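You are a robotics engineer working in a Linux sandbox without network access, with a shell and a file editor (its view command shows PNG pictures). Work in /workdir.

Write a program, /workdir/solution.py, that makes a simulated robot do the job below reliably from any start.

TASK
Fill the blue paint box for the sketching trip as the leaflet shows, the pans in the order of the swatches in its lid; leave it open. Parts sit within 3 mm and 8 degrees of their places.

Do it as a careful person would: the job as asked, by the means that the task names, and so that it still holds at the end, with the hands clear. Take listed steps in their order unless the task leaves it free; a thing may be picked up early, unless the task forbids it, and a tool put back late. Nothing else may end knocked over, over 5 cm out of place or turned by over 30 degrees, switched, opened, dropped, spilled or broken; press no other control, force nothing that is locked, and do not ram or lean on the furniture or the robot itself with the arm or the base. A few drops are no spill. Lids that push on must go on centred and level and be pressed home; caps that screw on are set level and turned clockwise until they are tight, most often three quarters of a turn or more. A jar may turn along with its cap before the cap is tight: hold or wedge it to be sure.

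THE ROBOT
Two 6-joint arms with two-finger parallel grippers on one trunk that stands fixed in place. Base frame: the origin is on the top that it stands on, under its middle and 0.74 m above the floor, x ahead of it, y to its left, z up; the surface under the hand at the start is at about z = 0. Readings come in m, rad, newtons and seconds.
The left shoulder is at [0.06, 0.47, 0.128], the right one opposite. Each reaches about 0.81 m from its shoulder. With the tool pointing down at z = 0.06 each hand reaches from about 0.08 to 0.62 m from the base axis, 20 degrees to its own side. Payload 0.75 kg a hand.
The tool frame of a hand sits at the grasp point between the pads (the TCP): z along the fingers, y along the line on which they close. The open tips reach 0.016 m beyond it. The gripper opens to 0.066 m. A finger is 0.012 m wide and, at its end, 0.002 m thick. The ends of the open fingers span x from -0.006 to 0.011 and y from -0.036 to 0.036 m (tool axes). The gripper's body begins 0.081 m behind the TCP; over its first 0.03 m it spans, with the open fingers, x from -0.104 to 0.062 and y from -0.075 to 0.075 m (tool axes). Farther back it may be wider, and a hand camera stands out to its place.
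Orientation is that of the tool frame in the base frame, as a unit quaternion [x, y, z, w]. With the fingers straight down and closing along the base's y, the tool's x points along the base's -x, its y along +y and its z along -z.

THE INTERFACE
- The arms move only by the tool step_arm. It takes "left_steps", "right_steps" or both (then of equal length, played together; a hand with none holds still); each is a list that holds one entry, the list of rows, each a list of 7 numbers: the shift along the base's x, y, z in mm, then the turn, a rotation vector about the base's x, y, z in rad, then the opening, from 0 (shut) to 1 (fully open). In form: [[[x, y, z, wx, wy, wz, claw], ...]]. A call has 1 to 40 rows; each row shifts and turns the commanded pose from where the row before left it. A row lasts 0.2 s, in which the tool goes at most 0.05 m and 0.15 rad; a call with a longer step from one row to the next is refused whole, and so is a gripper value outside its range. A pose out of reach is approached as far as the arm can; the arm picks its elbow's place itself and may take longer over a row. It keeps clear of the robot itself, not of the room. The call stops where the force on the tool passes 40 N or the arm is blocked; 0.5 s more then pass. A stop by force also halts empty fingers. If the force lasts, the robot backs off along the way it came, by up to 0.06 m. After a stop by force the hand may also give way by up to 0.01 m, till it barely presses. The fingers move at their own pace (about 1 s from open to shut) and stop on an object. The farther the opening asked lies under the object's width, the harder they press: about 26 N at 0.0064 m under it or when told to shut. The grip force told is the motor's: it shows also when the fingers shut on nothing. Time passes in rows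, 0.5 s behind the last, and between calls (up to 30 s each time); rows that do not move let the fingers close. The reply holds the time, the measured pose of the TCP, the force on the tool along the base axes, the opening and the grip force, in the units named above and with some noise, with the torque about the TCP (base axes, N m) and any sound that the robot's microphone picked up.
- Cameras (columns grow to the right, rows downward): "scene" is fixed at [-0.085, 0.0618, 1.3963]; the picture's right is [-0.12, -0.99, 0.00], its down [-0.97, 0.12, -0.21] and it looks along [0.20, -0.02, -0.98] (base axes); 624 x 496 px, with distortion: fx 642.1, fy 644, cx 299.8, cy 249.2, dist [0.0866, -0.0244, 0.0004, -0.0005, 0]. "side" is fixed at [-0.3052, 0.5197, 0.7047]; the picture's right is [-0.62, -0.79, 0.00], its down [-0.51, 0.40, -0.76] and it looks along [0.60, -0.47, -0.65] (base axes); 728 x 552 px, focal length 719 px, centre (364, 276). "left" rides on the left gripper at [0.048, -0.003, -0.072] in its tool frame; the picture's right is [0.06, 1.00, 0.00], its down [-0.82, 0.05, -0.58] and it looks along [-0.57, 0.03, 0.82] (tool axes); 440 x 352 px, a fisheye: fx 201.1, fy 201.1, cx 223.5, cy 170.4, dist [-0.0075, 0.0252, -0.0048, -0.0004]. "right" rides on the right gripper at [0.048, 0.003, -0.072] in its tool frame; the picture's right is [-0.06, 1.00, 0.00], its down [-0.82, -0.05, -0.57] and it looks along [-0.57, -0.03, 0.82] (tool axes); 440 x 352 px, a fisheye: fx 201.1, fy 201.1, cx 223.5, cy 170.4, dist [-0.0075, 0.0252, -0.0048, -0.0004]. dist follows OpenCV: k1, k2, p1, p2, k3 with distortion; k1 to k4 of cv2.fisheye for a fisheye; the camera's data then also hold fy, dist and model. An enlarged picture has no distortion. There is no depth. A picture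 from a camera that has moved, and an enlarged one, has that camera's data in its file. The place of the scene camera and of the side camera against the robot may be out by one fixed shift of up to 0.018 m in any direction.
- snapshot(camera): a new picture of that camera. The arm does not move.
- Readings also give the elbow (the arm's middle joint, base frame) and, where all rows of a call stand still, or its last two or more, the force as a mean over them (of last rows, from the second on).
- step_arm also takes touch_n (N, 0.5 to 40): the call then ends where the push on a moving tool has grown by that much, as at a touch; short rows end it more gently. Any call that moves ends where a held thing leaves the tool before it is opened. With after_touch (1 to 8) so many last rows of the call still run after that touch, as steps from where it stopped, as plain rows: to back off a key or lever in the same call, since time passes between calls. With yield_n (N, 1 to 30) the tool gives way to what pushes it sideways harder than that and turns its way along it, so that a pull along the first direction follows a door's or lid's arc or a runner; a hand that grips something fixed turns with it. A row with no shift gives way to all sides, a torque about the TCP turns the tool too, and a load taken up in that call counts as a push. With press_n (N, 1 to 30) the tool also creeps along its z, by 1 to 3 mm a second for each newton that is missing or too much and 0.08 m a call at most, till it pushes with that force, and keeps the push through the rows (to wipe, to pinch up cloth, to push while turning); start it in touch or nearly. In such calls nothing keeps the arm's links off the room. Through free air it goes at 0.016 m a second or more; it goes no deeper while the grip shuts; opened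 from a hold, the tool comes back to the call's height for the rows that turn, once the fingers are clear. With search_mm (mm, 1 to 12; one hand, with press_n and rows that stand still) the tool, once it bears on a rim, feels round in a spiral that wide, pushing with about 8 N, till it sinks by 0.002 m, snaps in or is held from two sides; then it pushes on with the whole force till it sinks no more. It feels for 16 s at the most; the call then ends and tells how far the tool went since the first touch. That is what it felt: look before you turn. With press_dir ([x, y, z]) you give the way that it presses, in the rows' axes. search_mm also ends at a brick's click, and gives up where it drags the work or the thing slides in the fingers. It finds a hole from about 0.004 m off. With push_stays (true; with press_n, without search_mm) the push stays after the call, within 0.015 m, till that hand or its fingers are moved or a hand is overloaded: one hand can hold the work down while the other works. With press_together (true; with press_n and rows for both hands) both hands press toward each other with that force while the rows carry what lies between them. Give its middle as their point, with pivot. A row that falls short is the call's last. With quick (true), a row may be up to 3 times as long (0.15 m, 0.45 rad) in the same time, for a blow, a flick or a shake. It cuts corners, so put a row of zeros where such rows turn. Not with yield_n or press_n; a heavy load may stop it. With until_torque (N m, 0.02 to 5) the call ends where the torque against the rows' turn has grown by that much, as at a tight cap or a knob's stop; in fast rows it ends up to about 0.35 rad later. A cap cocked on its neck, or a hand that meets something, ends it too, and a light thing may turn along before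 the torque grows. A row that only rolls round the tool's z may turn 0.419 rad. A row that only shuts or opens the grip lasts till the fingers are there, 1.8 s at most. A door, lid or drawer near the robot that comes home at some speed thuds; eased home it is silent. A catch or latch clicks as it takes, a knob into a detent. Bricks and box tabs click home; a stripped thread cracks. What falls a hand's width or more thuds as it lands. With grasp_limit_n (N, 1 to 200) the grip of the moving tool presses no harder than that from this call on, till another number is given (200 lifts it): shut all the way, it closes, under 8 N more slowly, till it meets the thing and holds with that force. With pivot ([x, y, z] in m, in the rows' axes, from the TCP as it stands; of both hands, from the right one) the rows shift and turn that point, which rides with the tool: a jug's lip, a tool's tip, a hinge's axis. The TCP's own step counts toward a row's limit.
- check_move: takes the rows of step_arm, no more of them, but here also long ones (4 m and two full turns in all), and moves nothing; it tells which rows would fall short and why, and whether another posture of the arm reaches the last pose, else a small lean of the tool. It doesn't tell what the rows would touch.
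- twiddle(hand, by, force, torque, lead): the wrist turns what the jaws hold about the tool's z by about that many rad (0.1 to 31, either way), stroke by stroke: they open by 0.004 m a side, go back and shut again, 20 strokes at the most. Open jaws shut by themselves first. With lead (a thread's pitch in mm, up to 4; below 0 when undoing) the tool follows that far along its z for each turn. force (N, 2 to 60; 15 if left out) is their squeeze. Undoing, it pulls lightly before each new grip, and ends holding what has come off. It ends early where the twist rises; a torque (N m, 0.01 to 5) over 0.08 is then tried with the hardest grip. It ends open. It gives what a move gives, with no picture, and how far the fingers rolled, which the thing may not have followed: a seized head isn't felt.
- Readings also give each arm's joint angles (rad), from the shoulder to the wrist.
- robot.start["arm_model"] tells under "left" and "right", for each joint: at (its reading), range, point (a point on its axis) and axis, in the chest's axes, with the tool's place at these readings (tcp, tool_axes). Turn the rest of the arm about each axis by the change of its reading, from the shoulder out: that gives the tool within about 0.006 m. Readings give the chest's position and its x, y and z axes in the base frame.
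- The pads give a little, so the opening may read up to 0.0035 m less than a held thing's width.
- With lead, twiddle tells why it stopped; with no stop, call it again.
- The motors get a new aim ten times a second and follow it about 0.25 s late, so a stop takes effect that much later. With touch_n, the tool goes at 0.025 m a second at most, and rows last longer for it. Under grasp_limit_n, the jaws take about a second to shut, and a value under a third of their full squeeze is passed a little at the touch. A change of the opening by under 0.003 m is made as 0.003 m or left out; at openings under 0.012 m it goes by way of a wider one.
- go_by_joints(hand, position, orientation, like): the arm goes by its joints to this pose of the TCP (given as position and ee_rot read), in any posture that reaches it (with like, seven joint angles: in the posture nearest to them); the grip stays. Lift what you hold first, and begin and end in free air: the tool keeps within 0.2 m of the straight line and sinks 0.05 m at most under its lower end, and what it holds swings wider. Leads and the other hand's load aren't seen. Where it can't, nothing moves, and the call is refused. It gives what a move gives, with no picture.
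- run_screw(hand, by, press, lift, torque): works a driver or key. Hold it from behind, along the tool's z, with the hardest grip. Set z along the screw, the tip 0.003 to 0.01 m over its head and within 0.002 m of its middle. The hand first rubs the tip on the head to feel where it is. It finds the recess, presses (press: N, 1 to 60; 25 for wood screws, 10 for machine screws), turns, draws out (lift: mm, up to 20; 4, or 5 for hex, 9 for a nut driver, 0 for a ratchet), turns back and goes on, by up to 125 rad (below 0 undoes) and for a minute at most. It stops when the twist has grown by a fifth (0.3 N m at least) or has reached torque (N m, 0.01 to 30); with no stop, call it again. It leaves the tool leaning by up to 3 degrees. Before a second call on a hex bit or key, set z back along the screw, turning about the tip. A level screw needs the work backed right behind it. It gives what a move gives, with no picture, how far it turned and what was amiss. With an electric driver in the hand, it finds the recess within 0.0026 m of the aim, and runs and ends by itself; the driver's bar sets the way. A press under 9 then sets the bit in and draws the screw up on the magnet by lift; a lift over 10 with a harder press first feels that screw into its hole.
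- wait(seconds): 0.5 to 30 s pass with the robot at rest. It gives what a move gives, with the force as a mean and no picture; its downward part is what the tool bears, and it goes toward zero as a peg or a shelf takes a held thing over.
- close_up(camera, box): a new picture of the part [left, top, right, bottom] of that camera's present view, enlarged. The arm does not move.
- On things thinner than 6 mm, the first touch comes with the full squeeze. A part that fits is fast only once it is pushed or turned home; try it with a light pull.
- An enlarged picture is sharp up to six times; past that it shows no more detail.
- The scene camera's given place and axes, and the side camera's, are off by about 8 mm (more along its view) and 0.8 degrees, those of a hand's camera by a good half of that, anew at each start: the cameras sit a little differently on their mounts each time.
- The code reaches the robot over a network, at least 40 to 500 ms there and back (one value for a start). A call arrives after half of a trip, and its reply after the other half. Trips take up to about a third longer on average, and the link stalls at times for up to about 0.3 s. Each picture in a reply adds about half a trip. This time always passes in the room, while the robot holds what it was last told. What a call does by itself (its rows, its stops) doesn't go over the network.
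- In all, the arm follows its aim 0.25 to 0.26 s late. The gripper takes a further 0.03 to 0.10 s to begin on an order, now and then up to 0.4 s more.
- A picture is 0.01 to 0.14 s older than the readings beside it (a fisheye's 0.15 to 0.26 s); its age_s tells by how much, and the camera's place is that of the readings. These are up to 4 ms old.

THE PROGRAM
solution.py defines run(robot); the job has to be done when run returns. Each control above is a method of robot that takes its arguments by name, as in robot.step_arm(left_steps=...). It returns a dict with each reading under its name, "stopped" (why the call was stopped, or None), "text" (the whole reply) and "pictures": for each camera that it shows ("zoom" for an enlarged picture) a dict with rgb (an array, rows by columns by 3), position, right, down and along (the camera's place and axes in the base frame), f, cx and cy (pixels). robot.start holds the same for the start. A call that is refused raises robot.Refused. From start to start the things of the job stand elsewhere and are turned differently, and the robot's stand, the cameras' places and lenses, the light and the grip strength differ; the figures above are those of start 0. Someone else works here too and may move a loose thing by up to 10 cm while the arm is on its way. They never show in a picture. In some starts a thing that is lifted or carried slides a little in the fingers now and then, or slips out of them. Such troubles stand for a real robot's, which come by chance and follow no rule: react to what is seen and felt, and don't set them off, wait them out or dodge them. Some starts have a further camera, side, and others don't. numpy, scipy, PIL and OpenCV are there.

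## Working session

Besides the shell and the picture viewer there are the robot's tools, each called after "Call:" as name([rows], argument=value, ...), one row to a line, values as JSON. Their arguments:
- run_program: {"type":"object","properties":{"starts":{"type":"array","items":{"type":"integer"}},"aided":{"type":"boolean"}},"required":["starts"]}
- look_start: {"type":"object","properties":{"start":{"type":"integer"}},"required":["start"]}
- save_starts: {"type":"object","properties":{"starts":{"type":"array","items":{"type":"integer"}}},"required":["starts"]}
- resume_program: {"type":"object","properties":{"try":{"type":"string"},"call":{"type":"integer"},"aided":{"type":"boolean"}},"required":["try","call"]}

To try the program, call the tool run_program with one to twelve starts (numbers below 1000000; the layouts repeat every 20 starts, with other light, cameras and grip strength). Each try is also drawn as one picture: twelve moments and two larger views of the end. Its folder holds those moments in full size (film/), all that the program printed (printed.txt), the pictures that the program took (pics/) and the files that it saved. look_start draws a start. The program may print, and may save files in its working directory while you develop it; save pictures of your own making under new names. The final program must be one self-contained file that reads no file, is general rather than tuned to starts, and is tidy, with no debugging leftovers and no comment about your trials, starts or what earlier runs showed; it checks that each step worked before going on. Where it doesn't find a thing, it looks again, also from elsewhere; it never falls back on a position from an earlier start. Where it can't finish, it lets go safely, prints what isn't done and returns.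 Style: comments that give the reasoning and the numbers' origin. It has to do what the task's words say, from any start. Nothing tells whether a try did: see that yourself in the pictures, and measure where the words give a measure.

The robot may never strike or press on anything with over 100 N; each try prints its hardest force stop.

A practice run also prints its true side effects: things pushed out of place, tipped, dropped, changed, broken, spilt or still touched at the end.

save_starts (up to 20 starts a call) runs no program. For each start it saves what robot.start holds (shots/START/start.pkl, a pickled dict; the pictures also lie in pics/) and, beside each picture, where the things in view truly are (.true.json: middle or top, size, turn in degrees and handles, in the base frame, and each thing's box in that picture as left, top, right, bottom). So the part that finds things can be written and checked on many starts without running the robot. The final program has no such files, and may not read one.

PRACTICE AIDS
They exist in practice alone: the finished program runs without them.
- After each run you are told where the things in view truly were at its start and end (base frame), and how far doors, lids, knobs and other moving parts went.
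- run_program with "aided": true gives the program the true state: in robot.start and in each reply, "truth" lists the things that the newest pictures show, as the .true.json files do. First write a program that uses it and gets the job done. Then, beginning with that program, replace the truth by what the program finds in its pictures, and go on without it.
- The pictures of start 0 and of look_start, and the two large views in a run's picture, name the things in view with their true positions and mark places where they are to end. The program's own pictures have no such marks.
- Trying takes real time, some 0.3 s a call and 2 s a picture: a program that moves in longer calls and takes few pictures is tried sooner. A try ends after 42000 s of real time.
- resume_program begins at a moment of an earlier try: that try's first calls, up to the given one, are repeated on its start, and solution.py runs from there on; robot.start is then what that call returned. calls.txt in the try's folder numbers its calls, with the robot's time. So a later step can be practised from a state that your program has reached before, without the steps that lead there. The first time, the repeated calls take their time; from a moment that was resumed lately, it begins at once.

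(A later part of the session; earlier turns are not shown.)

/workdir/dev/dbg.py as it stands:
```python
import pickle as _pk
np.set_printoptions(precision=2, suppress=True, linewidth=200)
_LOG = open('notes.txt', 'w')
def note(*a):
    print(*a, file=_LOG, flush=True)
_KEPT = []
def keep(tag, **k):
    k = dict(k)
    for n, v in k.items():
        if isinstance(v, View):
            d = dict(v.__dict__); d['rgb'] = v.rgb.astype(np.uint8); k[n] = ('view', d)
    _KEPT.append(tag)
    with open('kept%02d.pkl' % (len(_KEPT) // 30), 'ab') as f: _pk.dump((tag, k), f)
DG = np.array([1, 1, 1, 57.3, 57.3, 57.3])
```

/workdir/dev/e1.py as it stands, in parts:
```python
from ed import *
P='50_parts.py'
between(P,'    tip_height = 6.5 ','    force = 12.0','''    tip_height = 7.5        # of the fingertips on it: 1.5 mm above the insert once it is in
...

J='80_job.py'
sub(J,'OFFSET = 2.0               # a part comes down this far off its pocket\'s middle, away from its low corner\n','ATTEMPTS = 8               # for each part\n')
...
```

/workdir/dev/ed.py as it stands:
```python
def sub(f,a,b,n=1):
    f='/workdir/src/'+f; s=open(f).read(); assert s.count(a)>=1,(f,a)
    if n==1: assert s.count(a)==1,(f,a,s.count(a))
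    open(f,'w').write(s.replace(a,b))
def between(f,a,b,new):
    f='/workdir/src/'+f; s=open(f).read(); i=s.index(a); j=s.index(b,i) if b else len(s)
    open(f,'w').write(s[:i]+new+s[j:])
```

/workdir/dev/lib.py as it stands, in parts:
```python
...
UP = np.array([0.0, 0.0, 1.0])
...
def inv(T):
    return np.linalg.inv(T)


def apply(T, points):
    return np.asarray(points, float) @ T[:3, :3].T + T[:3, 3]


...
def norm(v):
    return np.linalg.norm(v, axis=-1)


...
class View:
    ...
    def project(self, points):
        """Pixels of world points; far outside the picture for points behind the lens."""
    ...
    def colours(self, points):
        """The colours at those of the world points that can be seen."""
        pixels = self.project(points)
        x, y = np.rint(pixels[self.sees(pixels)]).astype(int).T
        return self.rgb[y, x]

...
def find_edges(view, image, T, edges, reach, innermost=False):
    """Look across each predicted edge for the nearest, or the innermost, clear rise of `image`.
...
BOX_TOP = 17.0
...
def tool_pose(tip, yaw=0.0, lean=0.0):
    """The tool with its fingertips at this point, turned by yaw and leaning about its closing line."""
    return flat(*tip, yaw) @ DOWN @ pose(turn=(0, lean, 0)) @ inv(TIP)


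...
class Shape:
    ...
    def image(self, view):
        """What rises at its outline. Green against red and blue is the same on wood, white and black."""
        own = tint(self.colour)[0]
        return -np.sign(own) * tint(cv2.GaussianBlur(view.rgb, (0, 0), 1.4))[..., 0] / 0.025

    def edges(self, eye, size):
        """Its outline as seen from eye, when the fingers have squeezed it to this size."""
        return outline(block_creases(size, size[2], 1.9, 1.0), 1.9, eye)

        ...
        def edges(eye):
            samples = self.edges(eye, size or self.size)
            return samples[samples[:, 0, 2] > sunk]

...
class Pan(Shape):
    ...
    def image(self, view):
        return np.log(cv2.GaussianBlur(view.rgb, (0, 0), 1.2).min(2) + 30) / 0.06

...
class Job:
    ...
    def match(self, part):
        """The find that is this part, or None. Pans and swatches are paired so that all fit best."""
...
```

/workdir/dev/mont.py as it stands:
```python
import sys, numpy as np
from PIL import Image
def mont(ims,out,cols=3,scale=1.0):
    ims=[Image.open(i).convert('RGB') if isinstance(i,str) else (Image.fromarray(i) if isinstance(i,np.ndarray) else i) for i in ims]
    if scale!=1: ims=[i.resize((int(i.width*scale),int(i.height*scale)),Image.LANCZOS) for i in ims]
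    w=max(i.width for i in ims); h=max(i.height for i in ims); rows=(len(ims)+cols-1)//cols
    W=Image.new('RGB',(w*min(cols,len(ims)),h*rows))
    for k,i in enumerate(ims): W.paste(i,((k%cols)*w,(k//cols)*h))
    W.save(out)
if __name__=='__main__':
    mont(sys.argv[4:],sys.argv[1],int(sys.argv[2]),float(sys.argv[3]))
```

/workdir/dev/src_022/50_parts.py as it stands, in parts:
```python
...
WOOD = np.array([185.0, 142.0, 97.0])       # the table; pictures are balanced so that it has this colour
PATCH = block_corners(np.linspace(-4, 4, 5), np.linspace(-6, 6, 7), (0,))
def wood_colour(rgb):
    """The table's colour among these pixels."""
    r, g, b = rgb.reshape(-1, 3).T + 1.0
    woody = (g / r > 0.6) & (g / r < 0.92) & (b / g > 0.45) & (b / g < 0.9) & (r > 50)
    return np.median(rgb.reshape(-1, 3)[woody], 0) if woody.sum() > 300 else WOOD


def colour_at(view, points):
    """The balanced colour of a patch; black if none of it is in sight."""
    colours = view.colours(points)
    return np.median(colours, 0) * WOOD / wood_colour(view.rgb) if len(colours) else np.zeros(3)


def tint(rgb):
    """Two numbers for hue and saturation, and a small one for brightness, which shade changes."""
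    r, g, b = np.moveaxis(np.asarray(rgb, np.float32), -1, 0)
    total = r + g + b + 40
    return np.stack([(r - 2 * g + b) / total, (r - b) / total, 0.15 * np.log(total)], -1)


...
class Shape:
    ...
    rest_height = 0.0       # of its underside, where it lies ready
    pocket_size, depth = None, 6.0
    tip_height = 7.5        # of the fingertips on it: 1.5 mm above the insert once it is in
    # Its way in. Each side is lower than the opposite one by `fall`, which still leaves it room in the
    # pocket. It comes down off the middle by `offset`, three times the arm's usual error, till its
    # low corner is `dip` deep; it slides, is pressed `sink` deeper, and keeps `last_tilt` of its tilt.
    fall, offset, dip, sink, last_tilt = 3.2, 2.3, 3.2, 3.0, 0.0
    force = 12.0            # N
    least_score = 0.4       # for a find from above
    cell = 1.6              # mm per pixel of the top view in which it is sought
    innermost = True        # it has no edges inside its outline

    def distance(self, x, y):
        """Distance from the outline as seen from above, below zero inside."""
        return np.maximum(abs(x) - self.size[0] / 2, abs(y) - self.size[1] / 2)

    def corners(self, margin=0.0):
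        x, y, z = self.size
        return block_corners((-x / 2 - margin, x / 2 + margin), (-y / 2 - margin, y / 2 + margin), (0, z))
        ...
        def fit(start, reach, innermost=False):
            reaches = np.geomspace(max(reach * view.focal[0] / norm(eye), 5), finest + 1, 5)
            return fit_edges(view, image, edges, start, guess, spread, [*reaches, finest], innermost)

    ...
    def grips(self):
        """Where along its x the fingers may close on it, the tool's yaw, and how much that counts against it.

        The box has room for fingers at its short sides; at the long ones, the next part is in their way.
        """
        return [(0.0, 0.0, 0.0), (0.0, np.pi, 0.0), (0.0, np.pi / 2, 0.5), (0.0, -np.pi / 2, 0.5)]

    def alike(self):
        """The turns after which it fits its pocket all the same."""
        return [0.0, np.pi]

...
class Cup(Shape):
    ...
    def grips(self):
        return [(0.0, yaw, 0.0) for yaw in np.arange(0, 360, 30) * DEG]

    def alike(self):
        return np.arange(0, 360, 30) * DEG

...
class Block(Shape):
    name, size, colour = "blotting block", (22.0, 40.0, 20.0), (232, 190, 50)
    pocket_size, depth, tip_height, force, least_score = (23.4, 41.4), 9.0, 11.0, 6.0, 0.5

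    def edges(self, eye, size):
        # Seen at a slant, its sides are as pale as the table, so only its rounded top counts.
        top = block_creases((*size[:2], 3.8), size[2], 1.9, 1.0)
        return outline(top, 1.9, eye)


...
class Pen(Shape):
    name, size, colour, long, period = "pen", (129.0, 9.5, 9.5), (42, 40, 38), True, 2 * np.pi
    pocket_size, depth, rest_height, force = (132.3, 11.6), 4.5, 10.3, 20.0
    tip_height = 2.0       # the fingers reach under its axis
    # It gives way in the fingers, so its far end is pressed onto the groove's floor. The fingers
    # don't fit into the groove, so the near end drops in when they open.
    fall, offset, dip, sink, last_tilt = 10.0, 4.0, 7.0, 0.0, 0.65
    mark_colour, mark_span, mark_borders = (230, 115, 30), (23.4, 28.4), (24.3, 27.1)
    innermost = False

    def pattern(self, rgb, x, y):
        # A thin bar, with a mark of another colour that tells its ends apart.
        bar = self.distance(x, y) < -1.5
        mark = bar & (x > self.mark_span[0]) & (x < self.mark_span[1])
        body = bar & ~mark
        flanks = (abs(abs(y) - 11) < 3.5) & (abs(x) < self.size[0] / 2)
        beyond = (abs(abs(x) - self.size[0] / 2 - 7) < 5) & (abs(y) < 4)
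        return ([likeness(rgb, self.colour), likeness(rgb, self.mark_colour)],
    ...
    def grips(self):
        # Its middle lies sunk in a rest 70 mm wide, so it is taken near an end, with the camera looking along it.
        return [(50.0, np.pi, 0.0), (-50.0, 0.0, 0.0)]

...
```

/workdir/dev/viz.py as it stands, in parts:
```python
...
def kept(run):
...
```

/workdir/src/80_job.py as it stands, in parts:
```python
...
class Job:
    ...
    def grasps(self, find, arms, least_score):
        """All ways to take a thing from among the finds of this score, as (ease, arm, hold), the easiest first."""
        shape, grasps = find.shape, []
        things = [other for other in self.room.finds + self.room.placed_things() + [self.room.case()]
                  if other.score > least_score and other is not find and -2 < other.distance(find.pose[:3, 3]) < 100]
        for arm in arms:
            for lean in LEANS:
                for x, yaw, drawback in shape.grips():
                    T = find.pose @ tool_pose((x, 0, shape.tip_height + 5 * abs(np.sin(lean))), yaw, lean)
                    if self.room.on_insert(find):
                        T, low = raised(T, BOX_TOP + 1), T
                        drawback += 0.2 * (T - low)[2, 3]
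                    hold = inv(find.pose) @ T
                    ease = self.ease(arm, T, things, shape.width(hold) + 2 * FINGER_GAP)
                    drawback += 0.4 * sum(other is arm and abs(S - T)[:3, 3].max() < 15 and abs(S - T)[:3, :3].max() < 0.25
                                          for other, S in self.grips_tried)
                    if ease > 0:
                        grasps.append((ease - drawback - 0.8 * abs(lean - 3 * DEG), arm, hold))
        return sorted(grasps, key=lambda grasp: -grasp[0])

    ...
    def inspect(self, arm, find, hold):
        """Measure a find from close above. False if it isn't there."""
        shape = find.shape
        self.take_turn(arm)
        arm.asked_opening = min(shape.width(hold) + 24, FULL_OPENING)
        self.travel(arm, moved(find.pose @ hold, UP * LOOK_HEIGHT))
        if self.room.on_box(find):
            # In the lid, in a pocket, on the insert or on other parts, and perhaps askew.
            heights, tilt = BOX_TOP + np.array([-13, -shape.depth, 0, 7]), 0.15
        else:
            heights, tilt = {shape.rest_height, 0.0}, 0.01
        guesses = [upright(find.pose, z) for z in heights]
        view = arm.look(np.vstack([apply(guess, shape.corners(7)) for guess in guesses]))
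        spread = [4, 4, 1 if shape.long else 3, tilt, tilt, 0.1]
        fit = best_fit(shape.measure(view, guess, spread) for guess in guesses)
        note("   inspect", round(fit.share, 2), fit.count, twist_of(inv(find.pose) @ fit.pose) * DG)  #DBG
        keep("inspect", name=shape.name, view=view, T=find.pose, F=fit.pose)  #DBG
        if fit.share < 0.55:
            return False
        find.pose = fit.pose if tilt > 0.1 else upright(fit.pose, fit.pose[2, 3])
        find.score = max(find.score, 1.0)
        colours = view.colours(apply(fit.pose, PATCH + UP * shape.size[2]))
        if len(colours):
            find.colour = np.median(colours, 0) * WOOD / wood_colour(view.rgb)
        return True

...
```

View /workdir/dev/m.png

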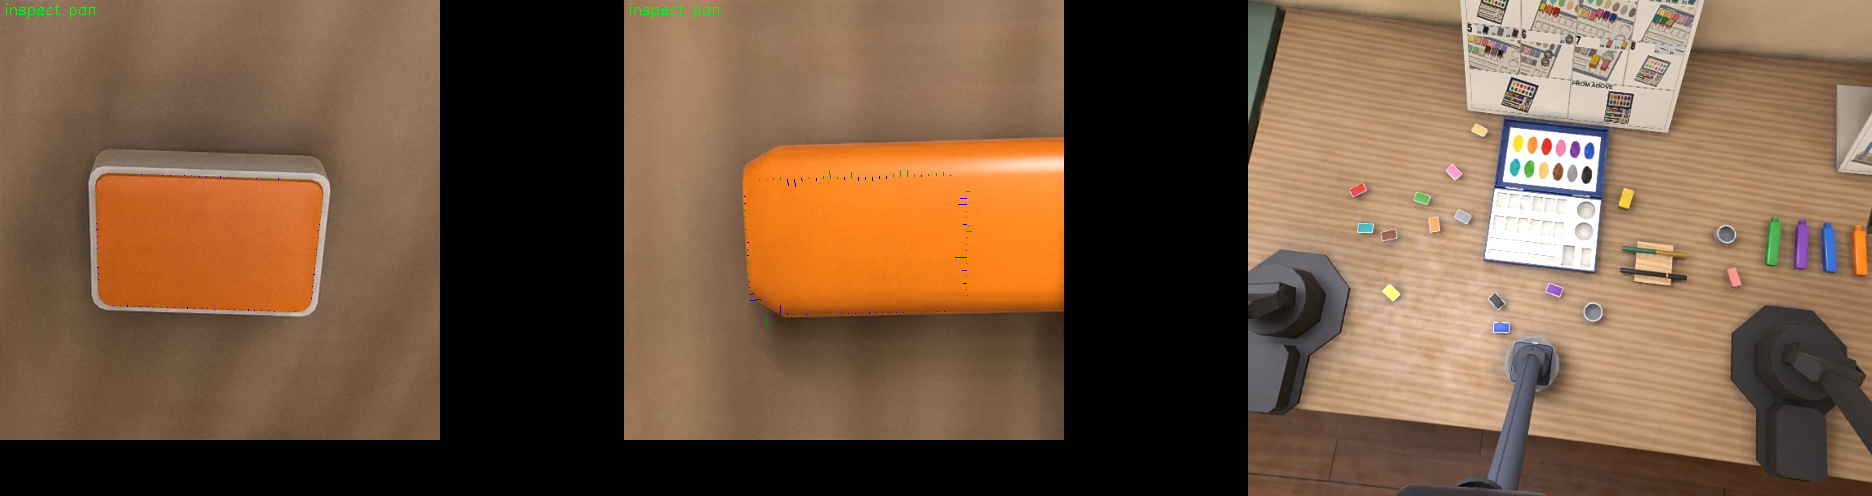

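```bash
cd /workdir/dev; cat > t64.py <<'E'
from viz import *
import collections,sys,glob
np.set_printoptions(precision=2,suppress=True,linewidth=200)
S={s.name:s for s in SHAPES}; res=collections.defaultdict(list)
for d in sorted(glob.glob('../runs/%s_start*'%sys.argv[1])):
  run=d.split('/')[-1]; K=kept(run)
  for i,k in enumerate(K):
    if k['tag']!='inspect': continue
    sh=S[k['name']]; v=k['view']; T=k['F']; E=sh.edges(apply(inv(T),v.camera[:3,3]),sh.size)
    P,F,A,W,n=find_edges(v,sh.image(v),T,E,3); m=abs(((F-v.project(apply(T,P)))*A).sum(1))<.9
    res[sh.name].append((round(W[m].sum()/max(n,1),2),round(m.sum()/max(n,1),2),run[4:],i))
for n,r in res.items(): print(n,len(r),' '.join('%.2f/%.2f(%s:%d)'%x for x in sorted(r)[:14 if n=='pan' else 4]))
E
python3 t64.py 022; python3 - <<'E'
import glob,re,numpy as np,collections
R=collections.defaultdict(list)
for f in sorted(glob.glob('../runs/0[12][0-9]_start*/notes.txt')):
    if int(f.split('/')[2][:3])<16 or '017_start18' in f: continue
    L=[l for l in open(f) if re.match(r'\s+(match|inspect)',l)]
    for a,b,c in zip(L,L[1:],L[2:]):
        if 'match' in a and 'inspect' in b and 'match' in c and float(b.split()[1])>.55:
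            g=lambda l:re.match(r'\s+match paint pan (\d+) \[(.*)\] (\d+)',l)
            A,C=g(a),g(c); i=int(A[3]); ca=np.array(A[2].split(),float); cc=np.array(C[2].split(),float)
            R[int(A[1])].append((ca[i],cc[i]))
            if A[3]!=C[3]: print(f,a,c)
for k,v in R.items(): print(k,len(v),np.mean(v,0).round(3),np.max(v,0))
E
```

```text
pan 155 0.01/0.04(start22:9) 0.02/0.08(start26:1) 0.03/0.11(start30:1) 0.11/0.28(start31:1) 0.63/0.68(start25:8) 0.86/0.98(start24:19) 0.95/0.99(start28:49) 1.00/1.00(start20:1) 1.00/1.00(start20:7) 1.00/1.00(start20:16) 1.00/1.00(start20:22) 1.00/1.00(start20:28) 1.00/1.00(start20:34) 1.00/1.00(start20:40)
cup 26 0.03/0.11(start28:80) 0.95/0.96(start25:85) 0.96/0.96(start23:87) 0.96/0.96(start28:82)
blotting block 12 0.81/0.81(start29:85) 0.90/0.90(start26:87) 0.93/0.93(start21:85) 0.93/0.93(start22:92)
eraser 12 0.96/0.96(start21:91) 0.99/0.99(start22:98) 1.00/1.00(start20:94) 1.00/1.00(start23:99)
pen 13 0.74/0.74(start27:99) 0.77/0.77(start28:100) 0.78/0.78(start22:104) 0.86/0.86(start31:105)
brush 12 0.76/0.76(start29:103) 0.81/0.81(start21:101) 0.82/0.82(start25:107) 0.82/0.82(start27:103)
../runs/022_start25/notes.txt    match paint pan 2 [0.4  0.47 0.24 0.56 0.06 0.6  0.23 0.2  0.09 0.03 0.57 0.36 0.13] 9
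    match paint pan 2 [0.4  0.47 0.24 0.56 0.06 0.6  0.23 0.2  0.09 0.08 0.57 0.36 0.13] 4

1 35 [0.046 0.055] [0.09 0.13]
2 36 [0.04  0.053] [0.08 0.1 ]
3 33 [0.038 0.05 ] [0.05 0.11]
4 33 [0.02  0.038] [0.04 0.1 ]
5 34 [0.02  0.054] [0.07 0.09]
6 35 [0.027 0.044] [0.06 0.1 ]
7 34 [0.017 0.04 ] [0.04 0.07]
8 33 [0.03  0.041] [0.05 0.07]
9 34 [0.03  0.026] [0.07 0.06]
10 34 [0.022 0.031] [0.03 0.06]
11 33 [0.009 0.02 ] [0.03 0.04]
12 35 [0.042 0.034] [0.07 0.05]
```

```bash
cd /workdir/dev; python3 - <<'E'
from ed import *
sub('50_parts.py','''    least_score = 0.4       # for a find from above
''','''    least_score = 0.4       # for a find from above
    least_share = 0.8       # of its edges that a close view must show, lest something else is taken for it
''')
sub('50_parts.py','''    pocket_size, depth, tip_height, force, least_score = (23.4, 41.4), 9.0, 11.0, 6.0, 0.5
''','''    pocket_size, depth, tip_height, force = (23.4, 41.4), 9.0, 11.0, 6.0
    least_score, least_share = 0.5, 0.7
''')
sub('50_parts.py','''(24.3, 27.1)
    innermost = False
''','''(24.3, 27.1)
    innermost, least_share = False, 0.6
''')
between('50_parts.py','''        """Where along its x the fingers may close''','''    def alike(self):
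        """The turns''','''        """Where the fingers may close on it (x, y), the tool's yaw, and how much that counts against it.

        The box has room for fingers at its short sides; at the long ones, the next part is in their way.
        Off the middle, they can still take it where it lies close to something.
        """
        x, y = np.array(self.size[:2]) / 2 - 5.5
        return [grip for off in (0, -1, 1) for yaw in (0, np.pi)
                for grip in ((off * x, 0, yaw, 0.9 * abs(off)), (0, off * y, yaw + np.pi / 2, 0.5 + 0.9 * abs(off)))]

''')
sub('50_parts.py','[(0.0, yaw, 0.0) for yaw in','[(0, 0, yaw, 0) for yaw in')
sub('50_parts.py','[(50.0, np.pi, 0.0), (-50.0, 0.0, 0.0)]','[(50, 0, np.pi, 0), (-50, 0, 0, 0)]')
sub('80_job.py','for x, yaw, drawback in shape.grips():','for x, y, yaw, drawback in shape.grips():')
sub('80_job.py','tool_pose((x, 0, shape.tip_height','tool_pose((x, y, shape.tip_height')
sub('80_job.py','''            heights, tilt = BOX_TOP + np.array([-13, -shape.depth, 0, 7]), 0.15
        else:
            heights, tilt = {shape.rest_height, 0.0}, 0.01
''','''            heights, tilt, least_share = BOX_TOP + np.array([-13, -shape.depth, 0, 7]), 0.15, 0.55
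        else:
            heights, tilt, least_share = {shape.rest_height, 0.0}, 0.01, shape.least_share
''')
sub('80_job.py','''        if fit.share < 0.55:
            return False
        find.pose''','''        if fit.share < least_share:
            self.grips_tried.append((arm, find.pose @ hold))
            return False
        find.pose''')
sub('80_job.py','''        colours = view.colours(apply(fit.pose, PATCH + UP * shape.size[2]))
        if len(colours):
            find.colour = np.median(colours, 0) * WOOD / wood_colour(view.rgb)
''','''        # The scene camera also saw the swatches, so its colour stands unless this one is clearly another.
        colour = colour_at(view, apply(fit.pose, PATCH + UP * shape.size[2]))
        if colour.any() and norm(tint(colour) - tint(find.colour)) > 0.17:
            find.colour = colour
        note("   colours", norm(tint(colour) - tint(find.colour)))  #DBG
''')
E
cd ..; python3 build.py dev/dbg.py; cd dev; cat t26.py | head -40
```

```text
from viz import *
import lib,json,glob,time
np.set_printoptions(precision=2,suppress=True,linewidth=220)
class R: Refused=KeyError
for s in range(20):
    r=R(); r.start=pickle.load(open(f'../shots/{s}/start.pkl','rb')); th={}
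    for f in glob.glob(f'../shots/{s}/pics/*.true.json'):
        for t in json.load(open(f))['things']: th[t['name'],tuple(t['centre'])]=t
    j=Job(r); b=[t for t in th.values() if 'box' in t['name']][0]
    j.room.box=flat(b['centre'][0]*1e3,b['centre'][1]*1e3,17,b['yaw']*DEG); j.room.leaflet=j.room.box@pose((0,250,-17))
    j.parts=j.room.parts; names='yellow orange red pink purple blue teal green beige brown grey black'.split()+['cup','cup','blotting']
    F={}; left=[t for t in th.values()]
    for n,p in zip(names,j.parts):
        c=[t for t in left if n in t['name'] and 'box' not in t['name']]
        if c: left.remove(c[0]); F[p]=Find(p.shape,flat(c[0]['centre'][0]*1e3,c[0]['centre'][1]*1e3,0,c[0]['yaw']*DEG))
    j.room.finds=list(F.values()); out=[]; t0=time.time()
    for p in j.parts:
        if p in F:
            try:
                arm,hold,ok=j.plan(p,F[p]); lean=turn_of(inv(DOWN)@inv(flat(0,0,0,yaw_of(hold@inv(DOWN))))@hold)[1]/DEG
                e=j.ease(arm,F[p].pose@hold,[f for f in j.room.finds if f is not F[p]],p.shape.width(hold)+9)
                out.append(f"{'X' if p.shape.period and abs(hold[0,1])>.5 else ''}{arm.side[0]}{lean:+.0f}:{e*9.9:.0f}/{j.way_in(arm,p,hold)[0]*9.9:.0f}"+('' if ok else '!RELAY'))
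            except Trouble: out.append('NONE')
            j.room.finds.remove(F[p])
        else: out.append('-')
        p.placed=True
    print(s,' '.join(out[:15]),round(time.time()-t0,1))
```

```bash
cd /workdir/dev; python3 t26.py | awk '{n=gsub(/RELAY/,"R"); m=gsub(/NONE/,"N"); x=gsub(/X/,"X"); printf "%s:r%d n%d x%d t%s  ", $1,n,m,x,$NF}'; cp -r ../src src_023
```

```text
0:r0 n0 x0 t1.6  1:r0 n0 x0 t1.5  2:r0 n0 x0 t1.9  3:r0 n0 x1 t1.9  4:r0 n0 x0 t1.8  5:r0 n0 x0 t1.8  6:r0 n0 x0 t1.5  7:r0 n0 x0 t1.8  8:r0 n0 x0 t1.4  9:r0 n0 x0 t2.1  10:r1 n0 x1 t2.1  11:r1 n0 x1 t2.2  12:r1 n0 x1 t2.0  13:r0 n0 x1 t1.8  14:r0 n0 x1 t1.5  15:r1 n0 x1 t1.4  16:r0 n0 x0 t1.9  17:r0 n0 x0 t1.5  18:r0 n0 x0 t1.5  19:r0 n0 x0 t1.5  
```

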